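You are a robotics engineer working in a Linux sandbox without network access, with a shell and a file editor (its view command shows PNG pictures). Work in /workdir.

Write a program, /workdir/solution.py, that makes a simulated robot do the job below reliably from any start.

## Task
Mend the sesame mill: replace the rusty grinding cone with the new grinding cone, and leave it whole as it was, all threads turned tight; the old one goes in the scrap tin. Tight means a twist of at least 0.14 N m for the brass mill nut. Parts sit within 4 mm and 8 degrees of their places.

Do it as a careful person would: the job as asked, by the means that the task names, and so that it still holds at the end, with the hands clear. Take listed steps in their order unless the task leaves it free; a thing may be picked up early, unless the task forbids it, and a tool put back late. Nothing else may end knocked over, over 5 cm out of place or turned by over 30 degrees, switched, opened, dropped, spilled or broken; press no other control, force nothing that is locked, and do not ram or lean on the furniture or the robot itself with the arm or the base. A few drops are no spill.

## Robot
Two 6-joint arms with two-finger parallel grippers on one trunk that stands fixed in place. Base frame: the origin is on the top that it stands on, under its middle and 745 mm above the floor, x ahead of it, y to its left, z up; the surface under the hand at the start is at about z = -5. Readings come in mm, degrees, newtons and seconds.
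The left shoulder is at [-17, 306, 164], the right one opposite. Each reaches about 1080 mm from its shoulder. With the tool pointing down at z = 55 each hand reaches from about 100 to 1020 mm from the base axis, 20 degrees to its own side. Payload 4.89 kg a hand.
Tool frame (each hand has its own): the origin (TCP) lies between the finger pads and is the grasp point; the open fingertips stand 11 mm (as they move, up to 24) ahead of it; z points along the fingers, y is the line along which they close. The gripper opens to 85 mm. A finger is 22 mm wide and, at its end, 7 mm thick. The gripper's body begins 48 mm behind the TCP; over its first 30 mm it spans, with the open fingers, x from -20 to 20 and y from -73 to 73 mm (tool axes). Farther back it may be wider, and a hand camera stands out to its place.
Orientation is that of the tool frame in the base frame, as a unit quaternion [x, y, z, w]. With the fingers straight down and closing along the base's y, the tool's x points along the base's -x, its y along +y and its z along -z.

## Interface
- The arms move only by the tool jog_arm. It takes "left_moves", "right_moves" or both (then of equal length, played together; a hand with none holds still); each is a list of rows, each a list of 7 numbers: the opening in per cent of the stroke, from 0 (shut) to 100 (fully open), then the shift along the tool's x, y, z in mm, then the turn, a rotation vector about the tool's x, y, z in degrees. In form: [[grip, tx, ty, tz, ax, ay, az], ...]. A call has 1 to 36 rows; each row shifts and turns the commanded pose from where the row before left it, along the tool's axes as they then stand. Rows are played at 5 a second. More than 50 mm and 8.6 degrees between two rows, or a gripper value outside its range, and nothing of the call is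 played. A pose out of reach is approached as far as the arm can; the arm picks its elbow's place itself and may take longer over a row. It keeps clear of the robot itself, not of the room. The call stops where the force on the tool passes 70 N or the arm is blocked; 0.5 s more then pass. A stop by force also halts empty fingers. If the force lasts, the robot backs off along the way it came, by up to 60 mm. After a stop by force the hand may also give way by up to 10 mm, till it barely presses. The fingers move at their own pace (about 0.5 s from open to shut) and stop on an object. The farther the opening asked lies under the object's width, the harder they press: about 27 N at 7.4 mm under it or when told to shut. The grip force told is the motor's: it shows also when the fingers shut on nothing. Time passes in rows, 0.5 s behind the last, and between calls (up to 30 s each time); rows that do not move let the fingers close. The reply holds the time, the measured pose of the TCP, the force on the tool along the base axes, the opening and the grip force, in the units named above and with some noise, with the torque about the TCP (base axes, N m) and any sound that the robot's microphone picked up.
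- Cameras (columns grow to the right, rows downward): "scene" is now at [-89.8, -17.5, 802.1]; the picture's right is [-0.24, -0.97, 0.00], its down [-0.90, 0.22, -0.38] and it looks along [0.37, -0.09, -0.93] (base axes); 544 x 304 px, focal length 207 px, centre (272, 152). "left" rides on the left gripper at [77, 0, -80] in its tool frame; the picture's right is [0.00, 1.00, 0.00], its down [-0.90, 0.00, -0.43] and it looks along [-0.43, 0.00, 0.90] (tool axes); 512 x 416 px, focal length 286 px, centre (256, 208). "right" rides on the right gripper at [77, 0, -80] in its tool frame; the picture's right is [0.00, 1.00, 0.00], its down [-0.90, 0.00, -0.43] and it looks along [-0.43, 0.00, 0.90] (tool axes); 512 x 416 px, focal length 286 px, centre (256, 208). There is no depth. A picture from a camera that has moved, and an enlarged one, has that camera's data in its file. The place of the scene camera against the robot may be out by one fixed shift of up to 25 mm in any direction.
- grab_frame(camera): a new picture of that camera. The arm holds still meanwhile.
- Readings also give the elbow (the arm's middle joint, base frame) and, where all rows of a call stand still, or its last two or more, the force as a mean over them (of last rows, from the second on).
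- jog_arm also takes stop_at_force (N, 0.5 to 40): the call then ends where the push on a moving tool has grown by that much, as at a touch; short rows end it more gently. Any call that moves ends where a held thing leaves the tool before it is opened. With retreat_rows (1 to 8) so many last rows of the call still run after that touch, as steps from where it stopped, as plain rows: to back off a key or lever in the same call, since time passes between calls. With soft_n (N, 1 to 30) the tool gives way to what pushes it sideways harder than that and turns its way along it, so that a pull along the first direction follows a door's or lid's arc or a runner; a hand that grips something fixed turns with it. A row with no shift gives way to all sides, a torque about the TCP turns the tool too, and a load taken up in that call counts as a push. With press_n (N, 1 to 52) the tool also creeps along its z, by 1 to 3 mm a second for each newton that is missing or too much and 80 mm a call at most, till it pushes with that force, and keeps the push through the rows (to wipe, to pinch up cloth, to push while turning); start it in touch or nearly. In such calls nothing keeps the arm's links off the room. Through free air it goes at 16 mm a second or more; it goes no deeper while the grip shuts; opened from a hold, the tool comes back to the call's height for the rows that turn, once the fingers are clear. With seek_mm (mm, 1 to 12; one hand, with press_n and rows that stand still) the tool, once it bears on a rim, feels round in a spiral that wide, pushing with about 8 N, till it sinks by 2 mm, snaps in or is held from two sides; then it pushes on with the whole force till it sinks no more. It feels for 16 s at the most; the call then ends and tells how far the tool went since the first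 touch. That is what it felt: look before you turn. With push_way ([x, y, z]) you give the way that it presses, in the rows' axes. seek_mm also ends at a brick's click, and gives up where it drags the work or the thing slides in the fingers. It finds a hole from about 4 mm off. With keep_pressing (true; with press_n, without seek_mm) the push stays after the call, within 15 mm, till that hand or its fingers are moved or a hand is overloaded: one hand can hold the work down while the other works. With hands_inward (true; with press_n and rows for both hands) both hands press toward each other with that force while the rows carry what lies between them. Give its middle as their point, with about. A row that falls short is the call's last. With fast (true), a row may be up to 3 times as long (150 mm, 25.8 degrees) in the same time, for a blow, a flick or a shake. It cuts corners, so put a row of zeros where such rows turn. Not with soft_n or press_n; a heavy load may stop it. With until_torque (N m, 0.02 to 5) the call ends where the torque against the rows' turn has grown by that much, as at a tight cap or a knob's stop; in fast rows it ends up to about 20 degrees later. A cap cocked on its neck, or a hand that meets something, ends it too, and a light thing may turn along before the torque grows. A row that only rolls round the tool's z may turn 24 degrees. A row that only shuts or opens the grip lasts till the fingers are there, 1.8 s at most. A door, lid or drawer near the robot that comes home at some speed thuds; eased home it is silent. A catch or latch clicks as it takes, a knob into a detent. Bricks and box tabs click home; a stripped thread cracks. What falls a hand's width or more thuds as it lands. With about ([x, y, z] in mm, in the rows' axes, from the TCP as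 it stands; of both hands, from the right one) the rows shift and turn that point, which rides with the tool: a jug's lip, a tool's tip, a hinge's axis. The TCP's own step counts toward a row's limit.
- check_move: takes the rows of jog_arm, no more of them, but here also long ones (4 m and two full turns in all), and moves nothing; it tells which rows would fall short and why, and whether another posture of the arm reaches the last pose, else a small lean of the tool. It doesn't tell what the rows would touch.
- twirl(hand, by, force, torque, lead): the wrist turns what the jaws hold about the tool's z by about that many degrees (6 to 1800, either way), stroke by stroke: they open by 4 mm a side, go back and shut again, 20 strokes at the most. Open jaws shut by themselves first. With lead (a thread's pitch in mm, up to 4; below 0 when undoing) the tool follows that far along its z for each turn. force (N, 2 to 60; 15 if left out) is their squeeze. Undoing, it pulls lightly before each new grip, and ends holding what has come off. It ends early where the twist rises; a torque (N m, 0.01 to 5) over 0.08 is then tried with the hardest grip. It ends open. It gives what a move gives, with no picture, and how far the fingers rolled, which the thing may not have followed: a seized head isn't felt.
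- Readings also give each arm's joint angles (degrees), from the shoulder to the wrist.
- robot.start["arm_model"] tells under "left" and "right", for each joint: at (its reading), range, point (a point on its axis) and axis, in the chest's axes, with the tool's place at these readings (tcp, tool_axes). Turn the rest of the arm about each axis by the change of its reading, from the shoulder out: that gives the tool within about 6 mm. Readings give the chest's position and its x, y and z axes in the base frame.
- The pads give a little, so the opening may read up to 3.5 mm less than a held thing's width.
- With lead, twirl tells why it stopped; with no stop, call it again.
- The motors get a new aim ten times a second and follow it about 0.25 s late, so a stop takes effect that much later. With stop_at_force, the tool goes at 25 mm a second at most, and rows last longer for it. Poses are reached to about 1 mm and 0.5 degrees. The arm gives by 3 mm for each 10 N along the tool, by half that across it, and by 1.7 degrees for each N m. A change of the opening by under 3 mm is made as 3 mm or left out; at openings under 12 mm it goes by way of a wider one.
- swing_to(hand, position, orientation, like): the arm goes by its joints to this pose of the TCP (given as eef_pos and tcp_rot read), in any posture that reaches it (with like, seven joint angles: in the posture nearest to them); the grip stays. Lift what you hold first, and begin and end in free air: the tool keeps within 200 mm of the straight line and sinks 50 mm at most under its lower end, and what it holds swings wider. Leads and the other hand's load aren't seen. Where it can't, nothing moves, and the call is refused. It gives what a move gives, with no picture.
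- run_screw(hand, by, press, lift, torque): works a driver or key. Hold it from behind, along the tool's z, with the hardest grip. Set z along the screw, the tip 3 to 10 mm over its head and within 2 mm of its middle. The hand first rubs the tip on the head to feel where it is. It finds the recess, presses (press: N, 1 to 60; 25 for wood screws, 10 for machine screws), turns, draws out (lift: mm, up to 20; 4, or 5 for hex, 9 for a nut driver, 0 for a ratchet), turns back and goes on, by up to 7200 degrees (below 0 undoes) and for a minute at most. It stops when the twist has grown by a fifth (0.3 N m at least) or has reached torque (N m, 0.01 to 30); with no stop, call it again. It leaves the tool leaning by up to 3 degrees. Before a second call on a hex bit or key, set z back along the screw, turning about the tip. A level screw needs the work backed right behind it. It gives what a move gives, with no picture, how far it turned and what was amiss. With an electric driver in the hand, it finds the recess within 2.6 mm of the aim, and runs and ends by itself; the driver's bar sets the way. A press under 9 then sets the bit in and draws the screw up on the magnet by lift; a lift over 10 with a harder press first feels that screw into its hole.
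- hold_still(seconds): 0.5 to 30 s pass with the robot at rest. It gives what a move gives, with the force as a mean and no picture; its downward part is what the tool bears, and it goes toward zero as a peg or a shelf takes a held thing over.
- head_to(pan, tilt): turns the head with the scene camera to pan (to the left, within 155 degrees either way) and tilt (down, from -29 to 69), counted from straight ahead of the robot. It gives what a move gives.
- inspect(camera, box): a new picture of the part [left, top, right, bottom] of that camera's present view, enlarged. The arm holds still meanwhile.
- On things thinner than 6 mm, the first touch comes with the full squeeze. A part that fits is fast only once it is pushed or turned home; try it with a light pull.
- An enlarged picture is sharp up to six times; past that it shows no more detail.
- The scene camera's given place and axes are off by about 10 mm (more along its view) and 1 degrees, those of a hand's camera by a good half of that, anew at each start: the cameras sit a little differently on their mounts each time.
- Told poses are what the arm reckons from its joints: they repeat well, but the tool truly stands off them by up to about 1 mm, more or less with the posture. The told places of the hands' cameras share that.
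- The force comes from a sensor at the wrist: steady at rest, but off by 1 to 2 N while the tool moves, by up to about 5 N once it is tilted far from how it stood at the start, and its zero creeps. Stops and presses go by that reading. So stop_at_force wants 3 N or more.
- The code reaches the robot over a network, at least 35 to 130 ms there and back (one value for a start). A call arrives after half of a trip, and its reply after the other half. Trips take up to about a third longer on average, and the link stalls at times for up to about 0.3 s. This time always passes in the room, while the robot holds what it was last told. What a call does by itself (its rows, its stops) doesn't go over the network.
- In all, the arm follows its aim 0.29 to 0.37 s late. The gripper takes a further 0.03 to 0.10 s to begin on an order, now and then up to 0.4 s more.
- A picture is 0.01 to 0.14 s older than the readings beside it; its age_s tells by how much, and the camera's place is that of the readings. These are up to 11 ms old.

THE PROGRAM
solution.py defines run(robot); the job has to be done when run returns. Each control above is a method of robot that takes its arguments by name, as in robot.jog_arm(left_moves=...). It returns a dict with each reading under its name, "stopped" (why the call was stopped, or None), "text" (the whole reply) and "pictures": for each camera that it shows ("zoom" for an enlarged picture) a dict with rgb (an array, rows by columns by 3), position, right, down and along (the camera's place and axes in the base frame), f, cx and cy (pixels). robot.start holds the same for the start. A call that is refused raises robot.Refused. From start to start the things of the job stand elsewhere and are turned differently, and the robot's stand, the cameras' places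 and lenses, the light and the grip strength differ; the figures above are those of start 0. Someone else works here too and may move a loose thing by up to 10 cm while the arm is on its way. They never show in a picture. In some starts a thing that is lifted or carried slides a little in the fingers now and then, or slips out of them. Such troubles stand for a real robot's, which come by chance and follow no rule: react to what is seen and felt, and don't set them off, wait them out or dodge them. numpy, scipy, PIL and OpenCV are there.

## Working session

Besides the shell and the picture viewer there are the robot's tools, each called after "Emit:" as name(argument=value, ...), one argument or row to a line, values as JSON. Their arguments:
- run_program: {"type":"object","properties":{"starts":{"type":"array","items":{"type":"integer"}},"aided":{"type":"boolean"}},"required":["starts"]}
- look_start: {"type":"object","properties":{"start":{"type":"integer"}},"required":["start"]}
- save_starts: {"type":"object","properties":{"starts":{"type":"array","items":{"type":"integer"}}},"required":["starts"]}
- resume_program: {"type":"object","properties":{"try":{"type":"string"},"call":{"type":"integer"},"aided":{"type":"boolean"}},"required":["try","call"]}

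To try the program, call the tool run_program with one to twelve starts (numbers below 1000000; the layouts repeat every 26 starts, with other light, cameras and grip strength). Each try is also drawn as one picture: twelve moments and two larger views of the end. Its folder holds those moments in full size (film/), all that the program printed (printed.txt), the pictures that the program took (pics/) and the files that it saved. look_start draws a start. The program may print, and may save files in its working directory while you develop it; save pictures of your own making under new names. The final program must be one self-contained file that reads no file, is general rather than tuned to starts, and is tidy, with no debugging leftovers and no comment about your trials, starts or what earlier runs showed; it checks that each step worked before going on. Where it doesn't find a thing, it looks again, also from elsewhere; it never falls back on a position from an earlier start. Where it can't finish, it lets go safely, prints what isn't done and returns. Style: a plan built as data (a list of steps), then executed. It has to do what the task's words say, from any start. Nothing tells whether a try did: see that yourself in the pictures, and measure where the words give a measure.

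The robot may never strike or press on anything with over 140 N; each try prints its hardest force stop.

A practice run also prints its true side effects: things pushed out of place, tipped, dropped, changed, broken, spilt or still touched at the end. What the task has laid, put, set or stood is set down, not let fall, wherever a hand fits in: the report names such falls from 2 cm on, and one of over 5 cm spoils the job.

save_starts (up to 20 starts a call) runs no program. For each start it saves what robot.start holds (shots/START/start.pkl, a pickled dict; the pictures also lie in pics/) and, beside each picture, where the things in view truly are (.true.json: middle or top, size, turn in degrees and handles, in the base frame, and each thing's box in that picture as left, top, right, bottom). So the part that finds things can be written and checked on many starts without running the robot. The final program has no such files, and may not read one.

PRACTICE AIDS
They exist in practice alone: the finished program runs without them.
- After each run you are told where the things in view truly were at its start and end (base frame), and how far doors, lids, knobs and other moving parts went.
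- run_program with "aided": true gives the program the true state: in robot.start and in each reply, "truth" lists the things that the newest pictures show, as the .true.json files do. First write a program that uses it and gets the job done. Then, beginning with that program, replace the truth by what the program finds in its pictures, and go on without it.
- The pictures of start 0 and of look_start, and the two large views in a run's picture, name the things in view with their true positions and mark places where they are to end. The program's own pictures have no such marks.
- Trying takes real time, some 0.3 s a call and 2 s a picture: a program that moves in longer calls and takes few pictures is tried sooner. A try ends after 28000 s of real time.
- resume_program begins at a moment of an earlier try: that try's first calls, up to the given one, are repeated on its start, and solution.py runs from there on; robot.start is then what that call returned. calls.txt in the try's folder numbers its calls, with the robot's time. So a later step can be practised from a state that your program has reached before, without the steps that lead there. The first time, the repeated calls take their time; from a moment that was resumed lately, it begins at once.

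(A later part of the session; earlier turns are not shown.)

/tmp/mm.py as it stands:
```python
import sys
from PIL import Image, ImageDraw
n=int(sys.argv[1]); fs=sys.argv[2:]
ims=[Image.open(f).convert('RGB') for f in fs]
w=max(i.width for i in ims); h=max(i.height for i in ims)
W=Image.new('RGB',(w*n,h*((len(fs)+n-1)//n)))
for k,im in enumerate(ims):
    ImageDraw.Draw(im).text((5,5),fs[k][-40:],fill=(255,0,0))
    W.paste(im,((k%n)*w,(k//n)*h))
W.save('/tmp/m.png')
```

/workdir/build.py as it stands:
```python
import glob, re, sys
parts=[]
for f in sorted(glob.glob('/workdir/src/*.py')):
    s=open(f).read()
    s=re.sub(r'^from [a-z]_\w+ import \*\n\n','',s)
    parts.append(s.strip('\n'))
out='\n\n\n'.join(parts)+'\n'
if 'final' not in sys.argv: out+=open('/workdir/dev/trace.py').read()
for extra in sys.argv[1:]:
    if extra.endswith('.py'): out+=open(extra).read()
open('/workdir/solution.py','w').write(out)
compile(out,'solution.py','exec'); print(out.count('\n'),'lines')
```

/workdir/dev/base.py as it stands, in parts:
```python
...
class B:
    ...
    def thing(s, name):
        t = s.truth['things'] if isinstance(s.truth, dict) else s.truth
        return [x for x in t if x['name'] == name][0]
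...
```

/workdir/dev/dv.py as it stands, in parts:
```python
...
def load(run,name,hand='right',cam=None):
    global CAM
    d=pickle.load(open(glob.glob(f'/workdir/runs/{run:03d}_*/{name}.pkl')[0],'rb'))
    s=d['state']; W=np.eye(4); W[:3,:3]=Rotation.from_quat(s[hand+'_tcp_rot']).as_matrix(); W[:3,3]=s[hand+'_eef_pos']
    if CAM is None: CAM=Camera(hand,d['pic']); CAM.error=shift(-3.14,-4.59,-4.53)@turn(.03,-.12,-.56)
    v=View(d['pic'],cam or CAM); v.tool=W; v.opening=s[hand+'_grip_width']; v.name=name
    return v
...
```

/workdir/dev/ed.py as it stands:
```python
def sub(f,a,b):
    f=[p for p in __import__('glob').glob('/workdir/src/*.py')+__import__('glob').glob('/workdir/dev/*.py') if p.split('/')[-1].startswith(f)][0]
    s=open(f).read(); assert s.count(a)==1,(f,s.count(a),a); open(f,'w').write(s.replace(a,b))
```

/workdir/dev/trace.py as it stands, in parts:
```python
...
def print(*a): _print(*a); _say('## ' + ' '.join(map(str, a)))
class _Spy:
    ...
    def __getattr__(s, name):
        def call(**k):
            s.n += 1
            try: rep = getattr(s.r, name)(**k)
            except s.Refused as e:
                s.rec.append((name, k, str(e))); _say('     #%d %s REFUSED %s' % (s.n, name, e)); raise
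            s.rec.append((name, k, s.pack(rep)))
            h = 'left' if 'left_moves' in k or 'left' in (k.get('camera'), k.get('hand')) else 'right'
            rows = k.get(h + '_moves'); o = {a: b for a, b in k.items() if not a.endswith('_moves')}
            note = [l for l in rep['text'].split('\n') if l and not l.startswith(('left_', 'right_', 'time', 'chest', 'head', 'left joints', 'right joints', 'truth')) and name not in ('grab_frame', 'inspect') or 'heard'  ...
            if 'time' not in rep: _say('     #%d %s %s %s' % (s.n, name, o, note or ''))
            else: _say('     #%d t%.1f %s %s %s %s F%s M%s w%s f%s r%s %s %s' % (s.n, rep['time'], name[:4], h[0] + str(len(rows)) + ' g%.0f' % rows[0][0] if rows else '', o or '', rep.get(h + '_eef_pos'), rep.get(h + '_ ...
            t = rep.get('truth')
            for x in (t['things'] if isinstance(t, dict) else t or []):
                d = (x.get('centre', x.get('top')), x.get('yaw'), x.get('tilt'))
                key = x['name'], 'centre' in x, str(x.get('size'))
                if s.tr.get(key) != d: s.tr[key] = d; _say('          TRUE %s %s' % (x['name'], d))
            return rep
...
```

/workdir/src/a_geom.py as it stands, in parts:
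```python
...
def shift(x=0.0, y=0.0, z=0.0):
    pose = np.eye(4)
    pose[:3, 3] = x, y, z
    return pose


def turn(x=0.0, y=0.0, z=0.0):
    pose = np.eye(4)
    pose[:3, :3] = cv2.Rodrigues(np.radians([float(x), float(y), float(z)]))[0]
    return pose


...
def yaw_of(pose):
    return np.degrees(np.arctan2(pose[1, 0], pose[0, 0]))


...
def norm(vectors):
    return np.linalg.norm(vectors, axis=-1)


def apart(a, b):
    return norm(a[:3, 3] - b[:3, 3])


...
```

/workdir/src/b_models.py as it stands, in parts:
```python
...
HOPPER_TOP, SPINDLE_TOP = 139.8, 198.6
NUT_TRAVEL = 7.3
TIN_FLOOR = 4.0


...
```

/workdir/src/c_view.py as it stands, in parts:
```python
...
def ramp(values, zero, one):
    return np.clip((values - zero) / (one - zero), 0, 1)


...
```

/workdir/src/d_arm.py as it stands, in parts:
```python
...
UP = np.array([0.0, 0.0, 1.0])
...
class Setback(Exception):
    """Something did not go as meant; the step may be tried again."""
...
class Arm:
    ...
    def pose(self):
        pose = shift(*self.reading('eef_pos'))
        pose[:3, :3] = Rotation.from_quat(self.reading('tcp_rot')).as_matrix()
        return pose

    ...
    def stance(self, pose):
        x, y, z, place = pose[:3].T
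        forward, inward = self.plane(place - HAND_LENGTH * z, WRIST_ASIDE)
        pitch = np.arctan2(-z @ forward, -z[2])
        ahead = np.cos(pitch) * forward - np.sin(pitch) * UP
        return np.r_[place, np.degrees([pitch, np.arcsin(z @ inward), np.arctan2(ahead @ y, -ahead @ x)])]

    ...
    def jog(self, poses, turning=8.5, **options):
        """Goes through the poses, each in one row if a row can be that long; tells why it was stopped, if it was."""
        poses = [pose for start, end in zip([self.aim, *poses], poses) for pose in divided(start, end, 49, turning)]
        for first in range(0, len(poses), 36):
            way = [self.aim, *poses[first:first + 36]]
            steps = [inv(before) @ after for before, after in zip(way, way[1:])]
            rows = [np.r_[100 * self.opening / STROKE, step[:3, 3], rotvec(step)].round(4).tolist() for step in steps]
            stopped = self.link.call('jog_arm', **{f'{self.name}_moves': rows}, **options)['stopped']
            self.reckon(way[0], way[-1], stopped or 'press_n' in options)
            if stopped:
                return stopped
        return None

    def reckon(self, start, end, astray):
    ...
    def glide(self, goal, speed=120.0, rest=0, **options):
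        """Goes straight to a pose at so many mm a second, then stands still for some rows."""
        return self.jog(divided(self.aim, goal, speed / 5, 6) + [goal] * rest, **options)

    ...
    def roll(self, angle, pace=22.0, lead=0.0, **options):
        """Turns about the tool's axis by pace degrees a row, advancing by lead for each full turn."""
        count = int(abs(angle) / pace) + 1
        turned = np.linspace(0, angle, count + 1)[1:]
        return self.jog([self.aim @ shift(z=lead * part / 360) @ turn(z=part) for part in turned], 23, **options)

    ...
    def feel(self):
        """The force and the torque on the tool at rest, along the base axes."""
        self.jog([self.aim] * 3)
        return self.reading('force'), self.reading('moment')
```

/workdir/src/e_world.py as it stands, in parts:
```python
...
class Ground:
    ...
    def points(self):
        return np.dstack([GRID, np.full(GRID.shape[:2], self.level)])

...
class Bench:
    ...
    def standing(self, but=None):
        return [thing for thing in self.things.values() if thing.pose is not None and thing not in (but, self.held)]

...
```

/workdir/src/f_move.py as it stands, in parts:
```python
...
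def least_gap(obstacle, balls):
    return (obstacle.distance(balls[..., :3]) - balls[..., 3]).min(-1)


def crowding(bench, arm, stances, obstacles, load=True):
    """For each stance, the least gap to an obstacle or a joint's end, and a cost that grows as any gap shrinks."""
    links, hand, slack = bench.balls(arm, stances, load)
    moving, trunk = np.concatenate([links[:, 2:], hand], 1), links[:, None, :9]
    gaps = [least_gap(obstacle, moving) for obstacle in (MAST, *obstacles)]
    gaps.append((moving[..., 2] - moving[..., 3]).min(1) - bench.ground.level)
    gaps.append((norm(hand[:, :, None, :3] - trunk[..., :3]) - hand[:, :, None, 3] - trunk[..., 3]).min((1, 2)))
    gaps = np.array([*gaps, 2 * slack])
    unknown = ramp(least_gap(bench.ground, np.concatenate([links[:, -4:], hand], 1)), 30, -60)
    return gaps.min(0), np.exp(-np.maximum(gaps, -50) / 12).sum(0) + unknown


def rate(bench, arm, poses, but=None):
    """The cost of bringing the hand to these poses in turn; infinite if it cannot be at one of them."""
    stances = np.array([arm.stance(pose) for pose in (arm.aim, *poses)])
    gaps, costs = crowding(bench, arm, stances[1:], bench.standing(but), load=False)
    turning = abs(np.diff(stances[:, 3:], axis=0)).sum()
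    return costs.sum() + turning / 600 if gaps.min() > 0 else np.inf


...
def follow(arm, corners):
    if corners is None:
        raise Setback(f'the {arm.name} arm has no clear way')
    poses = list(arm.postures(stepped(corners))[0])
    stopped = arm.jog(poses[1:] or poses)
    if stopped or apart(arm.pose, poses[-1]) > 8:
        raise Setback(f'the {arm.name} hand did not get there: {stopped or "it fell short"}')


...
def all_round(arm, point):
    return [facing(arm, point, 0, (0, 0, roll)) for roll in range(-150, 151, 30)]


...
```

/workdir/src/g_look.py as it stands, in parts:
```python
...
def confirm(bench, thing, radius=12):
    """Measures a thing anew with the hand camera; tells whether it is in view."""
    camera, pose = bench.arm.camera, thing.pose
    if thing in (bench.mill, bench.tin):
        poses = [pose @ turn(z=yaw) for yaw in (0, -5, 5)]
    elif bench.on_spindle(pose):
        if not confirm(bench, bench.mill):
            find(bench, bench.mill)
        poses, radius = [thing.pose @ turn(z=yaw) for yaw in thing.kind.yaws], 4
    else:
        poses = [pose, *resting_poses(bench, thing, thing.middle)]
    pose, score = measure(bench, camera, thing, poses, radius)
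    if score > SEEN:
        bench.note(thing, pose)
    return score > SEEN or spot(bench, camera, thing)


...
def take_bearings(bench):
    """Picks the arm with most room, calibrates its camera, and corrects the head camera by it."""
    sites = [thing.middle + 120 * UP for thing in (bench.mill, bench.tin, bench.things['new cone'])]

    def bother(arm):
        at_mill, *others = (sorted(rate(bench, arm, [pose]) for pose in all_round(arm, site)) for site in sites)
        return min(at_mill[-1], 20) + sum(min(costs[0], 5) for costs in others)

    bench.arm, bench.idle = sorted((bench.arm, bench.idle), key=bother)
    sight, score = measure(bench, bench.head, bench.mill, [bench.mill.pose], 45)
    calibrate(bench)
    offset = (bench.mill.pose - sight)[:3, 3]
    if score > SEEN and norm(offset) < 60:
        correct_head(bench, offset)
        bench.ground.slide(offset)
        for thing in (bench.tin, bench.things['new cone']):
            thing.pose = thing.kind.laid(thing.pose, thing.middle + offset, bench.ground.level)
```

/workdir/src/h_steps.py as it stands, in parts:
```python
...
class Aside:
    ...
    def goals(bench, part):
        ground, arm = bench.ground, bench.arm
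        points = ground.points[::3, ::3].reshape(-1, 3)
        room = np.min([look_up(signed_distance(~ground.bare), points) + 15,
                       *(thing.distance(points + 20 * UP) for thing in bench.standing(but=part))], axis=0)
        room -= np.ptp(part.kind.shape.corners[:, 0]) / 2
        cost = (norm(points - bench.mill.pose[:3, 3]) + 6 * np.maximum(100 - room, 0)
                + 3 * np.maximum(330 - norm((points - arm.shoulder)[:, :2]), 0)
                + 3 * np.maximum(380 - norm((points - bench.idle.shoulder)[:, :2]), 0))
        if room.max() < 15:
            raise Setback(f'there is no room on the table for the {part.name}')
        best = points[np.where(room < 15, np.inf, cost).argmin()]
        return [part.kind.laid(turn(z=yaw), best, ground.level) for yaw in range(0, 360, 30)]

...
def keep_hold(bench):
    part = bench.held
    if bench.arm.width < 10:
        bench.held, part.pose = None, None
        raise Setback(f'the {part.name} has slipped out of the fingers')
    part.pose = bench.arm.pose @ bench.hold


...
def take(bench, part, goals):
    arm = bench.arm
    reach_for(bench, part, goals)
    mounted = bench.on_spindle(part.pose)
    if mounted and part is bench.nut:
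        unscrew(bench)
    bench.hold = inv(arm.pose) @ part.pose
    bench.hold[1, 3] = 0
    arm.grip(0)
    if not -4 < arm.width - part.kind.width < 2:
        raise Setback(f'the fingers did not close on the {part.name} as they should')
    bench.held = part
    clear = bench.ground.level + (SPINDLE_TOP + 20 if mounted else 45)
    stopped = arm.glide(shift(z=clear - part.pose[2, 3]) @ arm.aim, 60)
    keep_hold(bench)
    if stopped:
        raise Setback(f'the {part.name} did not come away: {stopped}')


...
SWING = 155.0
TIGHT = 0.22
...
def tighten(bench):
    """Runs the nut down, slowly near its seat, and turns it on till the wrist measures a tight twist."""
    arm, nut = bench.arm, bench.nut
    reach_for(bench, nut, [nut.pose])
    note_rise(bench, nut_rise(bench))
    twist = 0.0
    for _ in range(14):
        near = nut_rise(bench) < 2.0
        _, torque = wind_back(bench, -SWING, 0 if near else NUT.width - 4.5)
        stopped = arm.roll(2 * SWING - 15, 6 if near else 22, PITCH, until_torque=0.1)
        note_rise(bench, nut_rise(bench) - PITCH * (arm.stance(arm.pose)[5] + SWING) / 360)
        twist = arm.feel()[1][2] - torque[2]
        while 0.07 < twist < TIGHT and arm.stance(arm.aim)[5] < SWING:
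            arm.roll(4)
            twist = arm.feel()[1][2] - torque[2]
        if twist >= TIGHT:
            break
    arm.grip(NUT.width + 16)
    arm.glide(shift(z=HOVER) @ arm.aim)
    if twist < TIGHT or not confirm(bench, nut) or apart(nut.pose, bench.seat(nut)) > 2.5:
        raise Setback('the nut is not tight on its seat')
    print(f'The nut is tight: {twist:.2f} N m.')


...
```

```bash
cd /workdir && sed -n 286,330p runs/015_start5/log.txt | cut -c1-330 | grep -v "TRUE mill" | head -40; grep "TRUE sesame mill leaflet" runs/015_start5/log.txt | tr -s ' ' | tr '\n' ' '
```

```text
  measure_hold() = None hold [ 0.22 -0.   24.88] rv [ 0.15 -0.42]
> travel((504.35 -123.87 59.67 y120.0 t179.6), [(504.35 -123.87 14.67 y120.0 t179.6)])
     #138 t217.4 jog_ l19 g0  [504.7, -124.9, 60.0] F[0.5, 0.9, -1.1] M[-0.07, 0.09, 0.03] w32.1 f26.6 r-20.5  ['the left forearm leant on something, up to 12 N']
          TRUE sesame mill leaflet ([449.0, 272.0, 123.0], -94.0, 0)
     #139 inspect {'camera': 'left', 'box': [130, 216, 376, 416]} 
  match(., [(504.36 -124.81 35.12 y-60.1 t0.2) ..9], 6, [5 ..6], (504.70 -124.90 60.00 y119.9 t179.4)) = [(504.71 -125.27 33.84 y-60.0 t0.4), 0.86]
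  measure_hold() = None hold [-0.36  0.08 26.16] rv [ 0.42 -0.4 ]
     #140 grab_frame {'camera': 'left'} 
     #141 t218.8 jog_ l1 g0  [503.9, -124.0, 59.8] F[0.1, 0.7, -0.9] M[-0.06, 0.04, 0.02] w32.1 f26.6 r-20.6  ['the left forearm leant on something, up to 10 N']
          TRUE sesame mill leaflet ([448.0, 273.0, 123.0], -94.0, 0)
     #142 t220.7 jog_ l2 g0  [515.3, -132.1, 60.7] F[0.2, 0.8, -0.3] M[-0.09, 0.07, 0.01] w32.1 f26.8 r-20.6 STOP stopped in row 2 (left hand): the arm was blocked (forearm on something outside); the commanded pose is now the measured one ['the left forearm leant on something, up to 77 N', 'hardest press of base, trunk or arm so
          TRUE sesame mill leaflet ([447.0, 275.0, 123.0], -94.0, 0)
     #143 t222.7 jog_ l2 g0  [519.4, -135.3, 62.1] F[0.3, 0.5, -1.0] M[-0.03, 0.08, 0.0] w32.1 f26.5 r-20.6 STOP stopped in row 2 (left hand): the arm was blocked (forearm on something outside); the commanded pose is now the measured one ['the left forearm leant on something, up to 76 N', 'hardest press of base, trunk or arm so 
          TRUE sesame mill leaflet ([444.0, 277.0, 123.0], -94.0, 0)
     #144 t224.7 jog_ l2 g0  [517.1, -132.8, 52.9] F[0.2, 0.3, -1.0] M[-0.01, 0.05, 0.02] w32.1 f26.9 r-20.5 STOP stopped in row 2 (left hand): the arm was blocked (forearm on something outside); the commanded pose is now the measured one ['the left forearm leant on something, up to 80 N', 'hardest press of base, trunk or arm so
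          TRUE sesame mill leaflet ([442.0, 279.0, 123.0], -95.0, 0)
     #145 t227.0 jog_ l2 g0  [516.5, -131.9, 49.0] F[0.7, 0.5, -1.1] M[-0.04, 0.12, 0.01] w32.1 f27.3 r-20.4 STOP stopped in row 2 (left hand): the arm was blocked (forearm on something outside); the commanded pose is now the measured one ['the left forearm leant on something, up to 82 N', 'hardest press of base, trunk or arm so
          TRUE sesame mill leaflet ([437.0, 282.0, 123.0], -95.0, 0)
     #146 t229.0 jog_ l2 g0  [517.4, -132.4, 50.7] F[0.1, 0.2, -1.1] M[0.0, 0.04, 0.0] w32.1 f27.2 r-20.5 STOP stopped in row 2 (left hand): the arm was blocked (forearm on something outside); the commanded pose is now the measured one ['the left forearm leant on something, up to 82 N', 'hardest press of base, trunk or arm so fa
          TRUE sesame mill leaflet ([432.0, 286.0, 123.0], -95.0, 0)
     #147 t230.1 jog_ l2 g0  [508.0, -126.5, 29.7] F[1.0, -0.7, 0.1] M[0.16, 0.14, 0.02] w32.1 f26.6 r-20.4  ['the left forearm leant on something, up to 63 N', 'hardest press of base, trunk or arm so far: 82 N', 'stops so far: 5']
     #148 t231.4 jog_ l3 g0  [507.8, -126.1, 28.9] F[0.6, -0.4, 0.3] M[0.12, 0.09, 0.03] w32.1 f27.3 r-20.4  ['the left forearm leant on something, up to 62 N', 'hardest press of base, trunk or arm so far: 82 N', 'stops so far: 5']
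     #149 t233.3 jog_ l10 g0 {'stop_at_force': 10.0} [508.5, -127.5, 31.9] F[0.5, 0.8, -0.3] M[-0.08, 0.1, -0.01] w32.1 f26.4 r-20.4 STOP stopped in row 7 (left hand): the arm was blocked (forearm on something outside); the commanded pose is now the measured one ['the left forearm leant on something, up to 83 N', 'hardest press 
          TRUE sesame mill leaflet ([429.0, 288.0, 123.0], -95.0, 0)
     #150 t234.6 jog_ l3 g0  [508.4, -127.6, 32.1] F[0.4, 0.9, -0.4] M[-0.08, 0.09, -0.01] w32.1 f26.6 r-20.4  ['the left forearm leant on something, up to 54 N', 'hardest press of base, trunk or arm so far: 83 N', 'stops so far: 6']
     #151 t237.6 jog_ l12 g0 {'stop_at_force': 10.0} [505.8, -124.0, 17.1] F[0.9, 0.0, -0.3] M[0.05, 0.14, 0.03] w32.1 f26.9 r-20.4  ['the left forearm leant on something, up to 80 N', 'hardest press of base, trunk or arm so far: 83 N', 'stops so far: 6']
          TRUE sesame mill leaflet ([426.0, 290.0, 123.0], -95.0, 0)
     #152 t238.9 jog_ l3 g0  [504.8, -123.7, 15.7] F[0.9, -0.5, 0.0] M[0.08, 0.1, 0.05] w32.1 f27.2 r-20.4  ['the left forearm leant on something, up to 78 N', 'hardest press of base, trunk or arm so far: 83 N', 'stops so far: 6']
          TRUE sesame mill leaflet ([421.0, 292.0, 123.0], -96.0, 0)
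     #153 t240.7 jog_ l3 g0 {'stop_at_force': 10.0} [504.0, -123.0, 14.1] F[0.3, -0.5, 0.2] M[-0.01, 0.07, -0.01] w32.1 f26.4 r-20.4 STOP stopped in row 3 (left hand): the force on the tool changed by as much as was asked; the commanded pose now lies on the row's line, as far along as the tool got ['the left forearm leant on som
 TRUE sesame mill leaflet ([450.0, 271.0, 123.0], -94.0, 0)  TRUE sesame mill leaflet ([449.0, 272.0, 123.0], -94.0, 0)  TRUE sesame mill leaflet ([448.0, 273.0, 123.0], -94.0, 0)  TRUE sesame mill leaflet ([447.0, 275.0, 123.0], -94.0, 0)  TRUE sesame mill leaflet ([444.0, 277.0, 123.0], -94.0, 0)  TRUE sesame mill leaflet ([442.0, 279.0, 123.0], -95.0, 0)  TRUE sesame mill leaflet ([437.0, 282.0, 123.0], -95.0, 0)  TRUE sesame mill leaflet ([432.0, 286.0, 123.0], -95.0, 0)  TRUE sesame mill leaflet ([429.0, 288.0, 123.0], -95.0, 0)  TRUE sesame mill leaflet ([426.0, 290.0, 123.0], -95.0, 0)  TRUE sesame mill leaflet ([421.0, 292.0, 123.0], -96.0, 0)  TRUE sesame mill leaflet ([398.0, 297.0, 123.0], -98.0, 0)  TRUE sesame mill leaflet ([397.0, 302.0, 123.0], -98.0, 0) 
```

View /workdir/runs/015_start5/film.png

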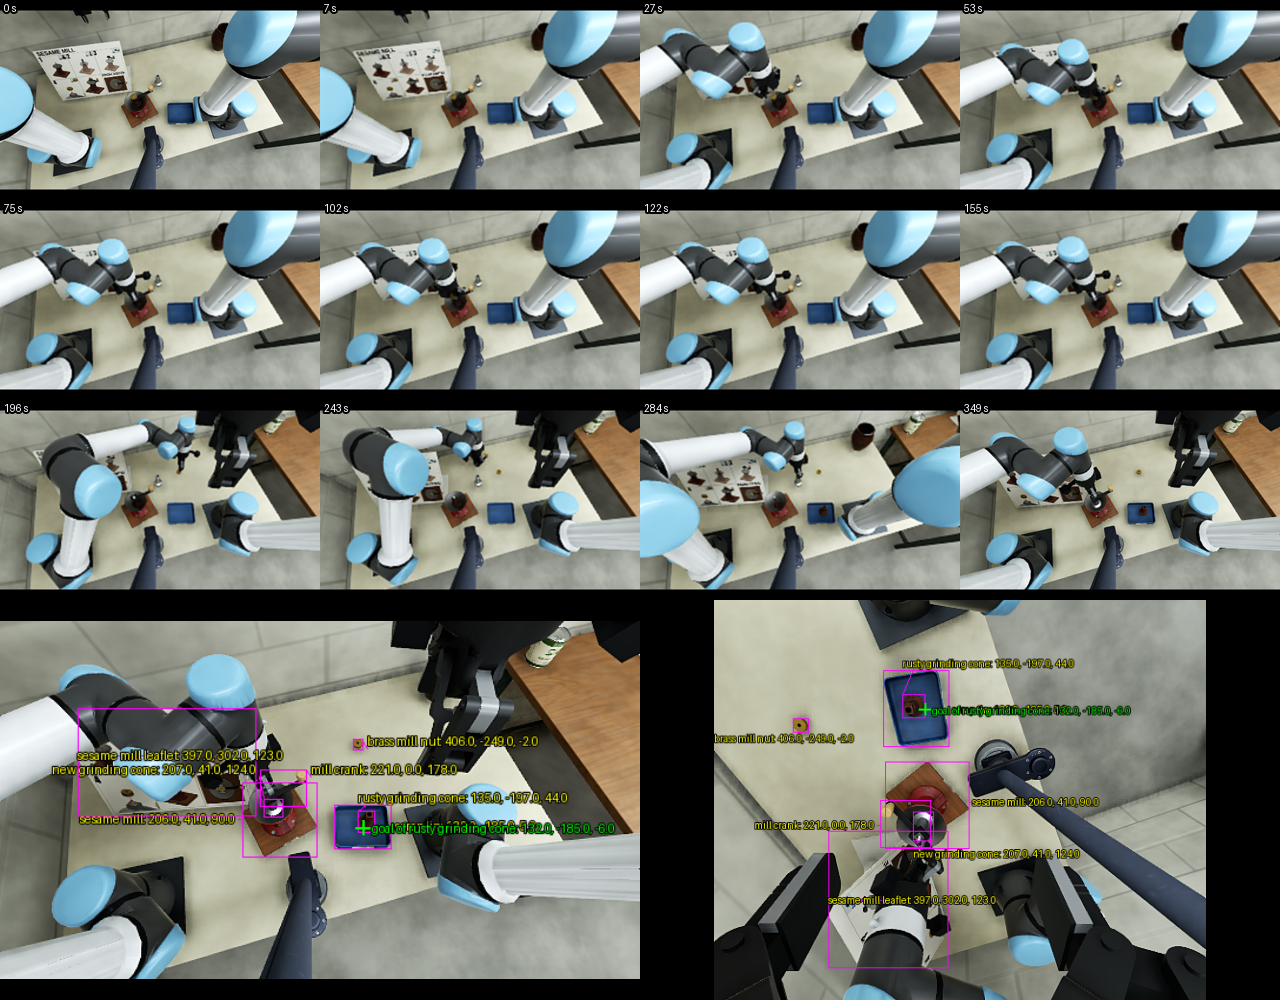

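```bash
cd /workdir && python - <<'E'
import json,glob
for s in (1,2,5,95,13,17):
    for c in ('scene','left'):
        for t in json.load(open(f'shots/{s}/pics/000_{c}.true.json'))['things']:
            if 'leaf' in t['name'] or 'crock' in t['name']: print(s,c,t)
E
python /tmp/mm.py 3 shots/{1,2,5,95,13,17}/pics/000_left.png
```

```text
1 scene {'name': 'sesame mill leaflet', 'centre': [486.0, 325.0, 130.0], 'size': [420.0, 193.0, 265.0], 'yaw': -93.0, 'tilt': 0, 'foot_top_z': [-3.0, 262.0], 'box': [124, 59, 246, 130]}
1 left {'name': 'sesame mill leaflet', 'centre': [486.0, 325.0, 130.0], 'size': [420.0, 193.0, 265.0], 'yaw': -93.0, 'tilt': 0, 'foot_top_z': [-3.0, 262.0], 'box': [5, 19, 512, 228]}
2 scene {'name': 'sesame mill leaflet', 'centre': [480.0, 145.0, 129.0], 'size': [420.0, 193.0, 265.0], 'yaw': -94.0, 'tilt': 0, 'foot_top_z': [-3.0, 262.0], 'box': [183, 8, 325, 121]}
2 scene {'name': 'shed crock', 'centre': [554.0, -545.0, 73.0], 'size': [140.0, 133.0, 152.0], 'yaw': -91.0, 'tilt': 0, 'foot_top_z': [-3.0, 148.0], 'box': [427, 54, 485, 104]}
2 left {'name': 'sesame mill leaflet', 'centre': [480.0, 145.0, 129.0], 'size': [420.0, 193.0, 265.0], 'yaw': -94.0, 'tilt': 0, 'foot_top_z': [-3.0, 262.0], 'box': [0, 46, 317, 225]}
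2 left {'name': 'shed crock', 'centre': [554.0, -545.0, 73.0], 'size': [140.0, 133.0, 152.0], 'yaw': -91.0, 'tilt': 0, 'foot_top_z': [-3.0, 148.0]}
5 scene {'name': 'sesame mill leaflet', 'centre': [450.0, 271.0, 123.0], 'size': [420.0, 193.0, 265.0], 'yaw': -94.0, 'tilt': 0, 'foot_top_z': [-10.0, 256.0], 'box': [55, 51, 224, 153]}
5 scene {'name': 'shed crock', 'centre': [557.0, -576.0, 66.0], 'size': [140.0, 133.0, 152.0], 'yaw': -87.0, 'tilt': 0, 'foot_top_z': [-10.0, 142.0], 'box': [358, 20, 389, 69]}
5 left {'name': 'sesame mill leaflet', 'centre': [450.0, 271.0, 123.0], 'size': [420.0, 193.0, 265.0], 'yaw': -94.0, 'tilt': 0, 'foot_top_z': [-10.0, 256.0], 'box': [134, 0, 512, 142]}
5 left {'name': 'shed crock', 'centre': [557.0, -576.0, 66.0], 'size': [140.0, 133.0, 152.0], 'yaw': -87.0, 'tilt': 0, 'foot_top_z': [-10.0, 142.0]}
95 scene {'name': 'sesame mill leaflet', 'centre': [416.0, 266.0, 123.0], 'size': [420.0, 193.0, 265.0], 'yaw': -105.0, 'tilt': 0, 'foot_top_z': [-10.0, 256.0], 'box': [139, 34, 275, 155]}
95 scene {'name': 'shed crock', 'centre': [473.0, -462.0, 66.0], 'size': [140.0, 133.0, 152.0], 'yaw': -96.0, 'tilt': 0, 'foot_top_z': [-10.0, 142.0], 'box': [395, 80, 446, 127]}
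95 left {'name': 'sesame mill leaflet', 'centre': [416.0, 266.0, 123.0], 'size': [420.0, 193.0, 265.0], 'yaw': -105.0, 'tilt': 0, 'foot_top_z': [-10.0, 256.0], 'box': [0, 0, 512, 416]}
95 left {'name': 'shed crock', 'centre': [473.0, -462.0, 66.0], 'size': [140.0, 133.0, 152.0], 'yaw': -96.0, 'tilt': 0, 'foot_top_z': [-10.0, 142.0]}
13 scene {'name': 'sesame mill leaflet', 'centre': [437.0, 222.0, 124.0], 'size': [420.0, 193.0, 265.0], 'yaw': -85.0, 'tilt': 0, 'foot_top_z': [-8.0, 257.0], 'box': [171, 39, 288, 114]}
13 scene {'name': 'shed crock', 'centre': [509.0, -538.0, 68.0], 'size': [140.0, 133.0, 152.0], 'yaw': -87.0, 'tilt': 0, 'foot_top_z': [-8.0, 144.0], 'box': [391, 66, 437, 106]}
13 left {'name': 'sesame mill leaflet', 'centre': [437.0, 222.0, 124.0], 'size': [420.0, 193.0, 265.0], 'yaw': -85.0, 'tilt': 0, 'foot_top_z': [-8.0, 257.0], 'box': [170, 87, 512, 270]}
13 left {'name': 'shed crock', 'centre': [509.0, -538.0, 68.0], 'size': [140.0, 133.0, 152.0], 'yaw': -87.0, 'tilt': 0, 'foot_top_z': [-8.0, 144.0]}
17 scene {'name': 'sesame mill leaflet', 'centre': [492.0, 246.0, 126.0], 'size': [420.0, 193.0, 265.0], 'yaw': -81.0, 'tilt': 0, 'foot_top_z': [-7.0, 258.0], 'box': [81, 25, 243, 139]}
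17 left {'name': 'sesame mill leaflet', 'centre': [492.0, 246.0, 126.0], 'size': [420.0, 193.0, 265.0], 'yaw': -81.0, 'tilt': 0, 'foot_top_z': [-7.0, 258.0], 'box': [0, 86, 163, 279]}
```

View /tmp/m.png

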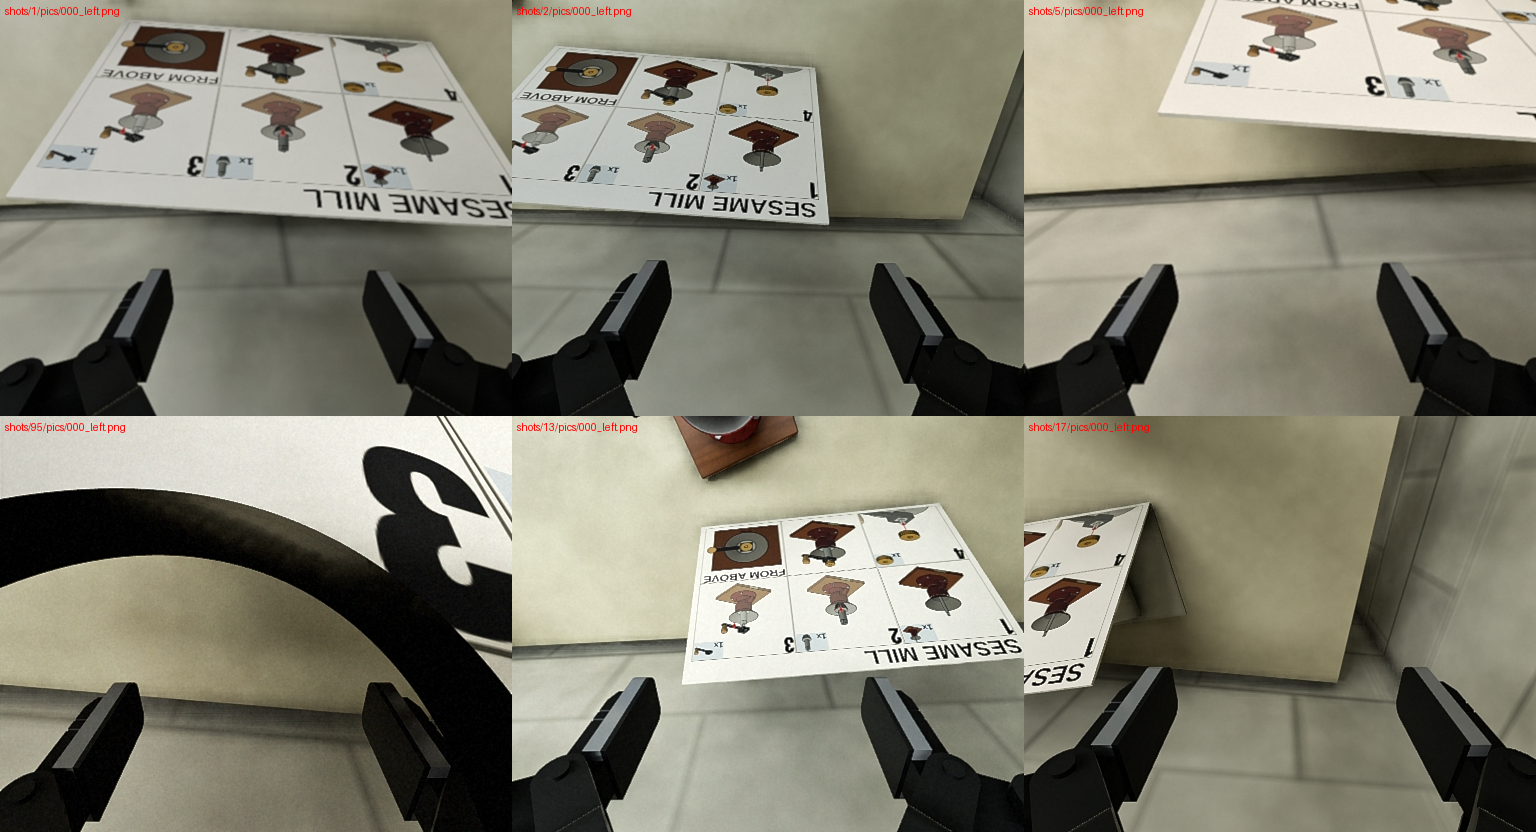

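```bash
cd /workdir && python - <<'E'
import sys; sys.path.insert(0,'dev')
from ed import sub
sub('d_','''            if stopped:
                return stopped
        return None
''','''            if stopped and 'asked' not in stopped:
                raise Setback(stopped)
            if stopped:
                return True
        return False
''')
sub('d_','tells why it was stopped, if it was."""','tells whether an asked-for stop came."""')
sub('f_','''    stopped = arm.jog(poses[1:] or poses)
    if stopped or apart(arm.pose, poses[-1]) > 8:
        raise Setback(f'the {arm.name} hand did not get there: {stopped or "it fell short"}')
''','''    arm.jog(poses[1:] or poses)
    if apart(arm.pose, poses[-1]) > 8:
        raise Setback(f'the {arm.name} hand fell short of its goal')
''')
sub('f_','''    unknown = ramp(least_gap(bench.ground, np.concatenate([links[:, -4:], hand], 1)), 30, -60)
''','''    unknown = 3 * ramp(least_gap(bench.ground, np.concatenate([links[:, -8:], hand], 1)), 30, -60)
''')
sub('h_','''    stopped = arm.glide(shift(z=clear - part.pose[2, 3]) @ arm.aim, 60)
    keep_hold(bench)
    if stopped:
        raise Setback(f'the {part.name} did not come away: {stopped}')
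''','''    arm.glide(shift(z=clear - part.pose[2, 3]) @ arm.aim, 60)
    keep_hold(bench)
''')
sub('h_','''        best = points[np.where(room < 15, np.inf, cost).argmin()]
''','''        index = np.flatnonzero(room >= 15)
        stances = np.c_[points[index] + 25 * UP, np.zeros((len(index), 3))]
        best = points[index[np.argmin(cost[index] + 300 * crowding(bench, arm, stances, bench.standing(but=part), False)[1])]]
''')
sub('g_','''    sites = [thing.middle + 120 * UP for thing in (bench.mill, bench.tin, bench.things['new cone'])]

    def bother(arm):
        at_mill, *others = (sorted(rate(bench, arm, [pose]) for pose in all_round(arm, site)) for site in sites)
        return min(at_mill[-1], 20) + sum(min(costs[0], 5) for costs in others)
''','''    cone = bench.things['new cone']
    sites = [bench.mill.middle + 150 * UP, bench.tin.middle + 100 * UP, cone.middle + 60 * UP]

    def bother(arm):
        at_mill, *others = (sorted(rate(bench, arm, [pose], cone) for pose in all_round(arm, site)) for site in sites)
        return min(at_mill[-1], 20) + sum(min(costs[0], 10) for costs in others) + norm(sites - arm.shoulder).sum() / 200
''')
sub('g_','''        poses, radius = [thing.pose @ turn(z=yaw) for yaw in thing.kind.yaws], 4
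''','''        upright = shift(*thing.pose[:3, 3]) @ turn(z=yaw_of(thing.pose))
        poses, radius = [upright @ turn(z=yaw) @ turn(y=SAG * (thing is bench.crank)) for yaw in thing.kind.yaws], 4
''')
sub('b_','NUT_TRAVEL = 7.3\n','NUT_TRAVEL = 7.3\nSAG = 4.5\n')
sub('h_','''        while 0.07 < twist < TIGHT and arm.stance(arm.aim)[5] < SWING:
            arm.roll(4)
            twist = arm.feel()[1][2] - torque[2]
''','''        for _ in range(15 if stopped or twist > 0.07 else 0):
            if twist < TIGHT and arm.stance(arm.aim)[5] < SWING:
                arm.roll(4)
                twist = arm.feel()[1][2] - torque[2]
''')
sub('trace',"""'truth')) and name""","""'truth', 'hardest', 'stops so')) and name""")
E
python build.py; grep -o "STOP.*" runs/*/log.txt | sed 's/.*STOP//; s/\[.*//; s/row [0-9]*//' | sort | uniq -c
```

```text
1531 lines
      3  ' + rep
      6  stopped in  (left hand): the arm was blocked (forearm on something outside); the commanded pose is now the measured one 
      1  stopped in  (left hand): the force on the tool changed by as much as was asked; the commanded pose now lies on the row's line, as far along as the tool got 
      7  stopped in  (right hand): the torque grew by the amount asked; the commanded pose is now the measured one 
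```

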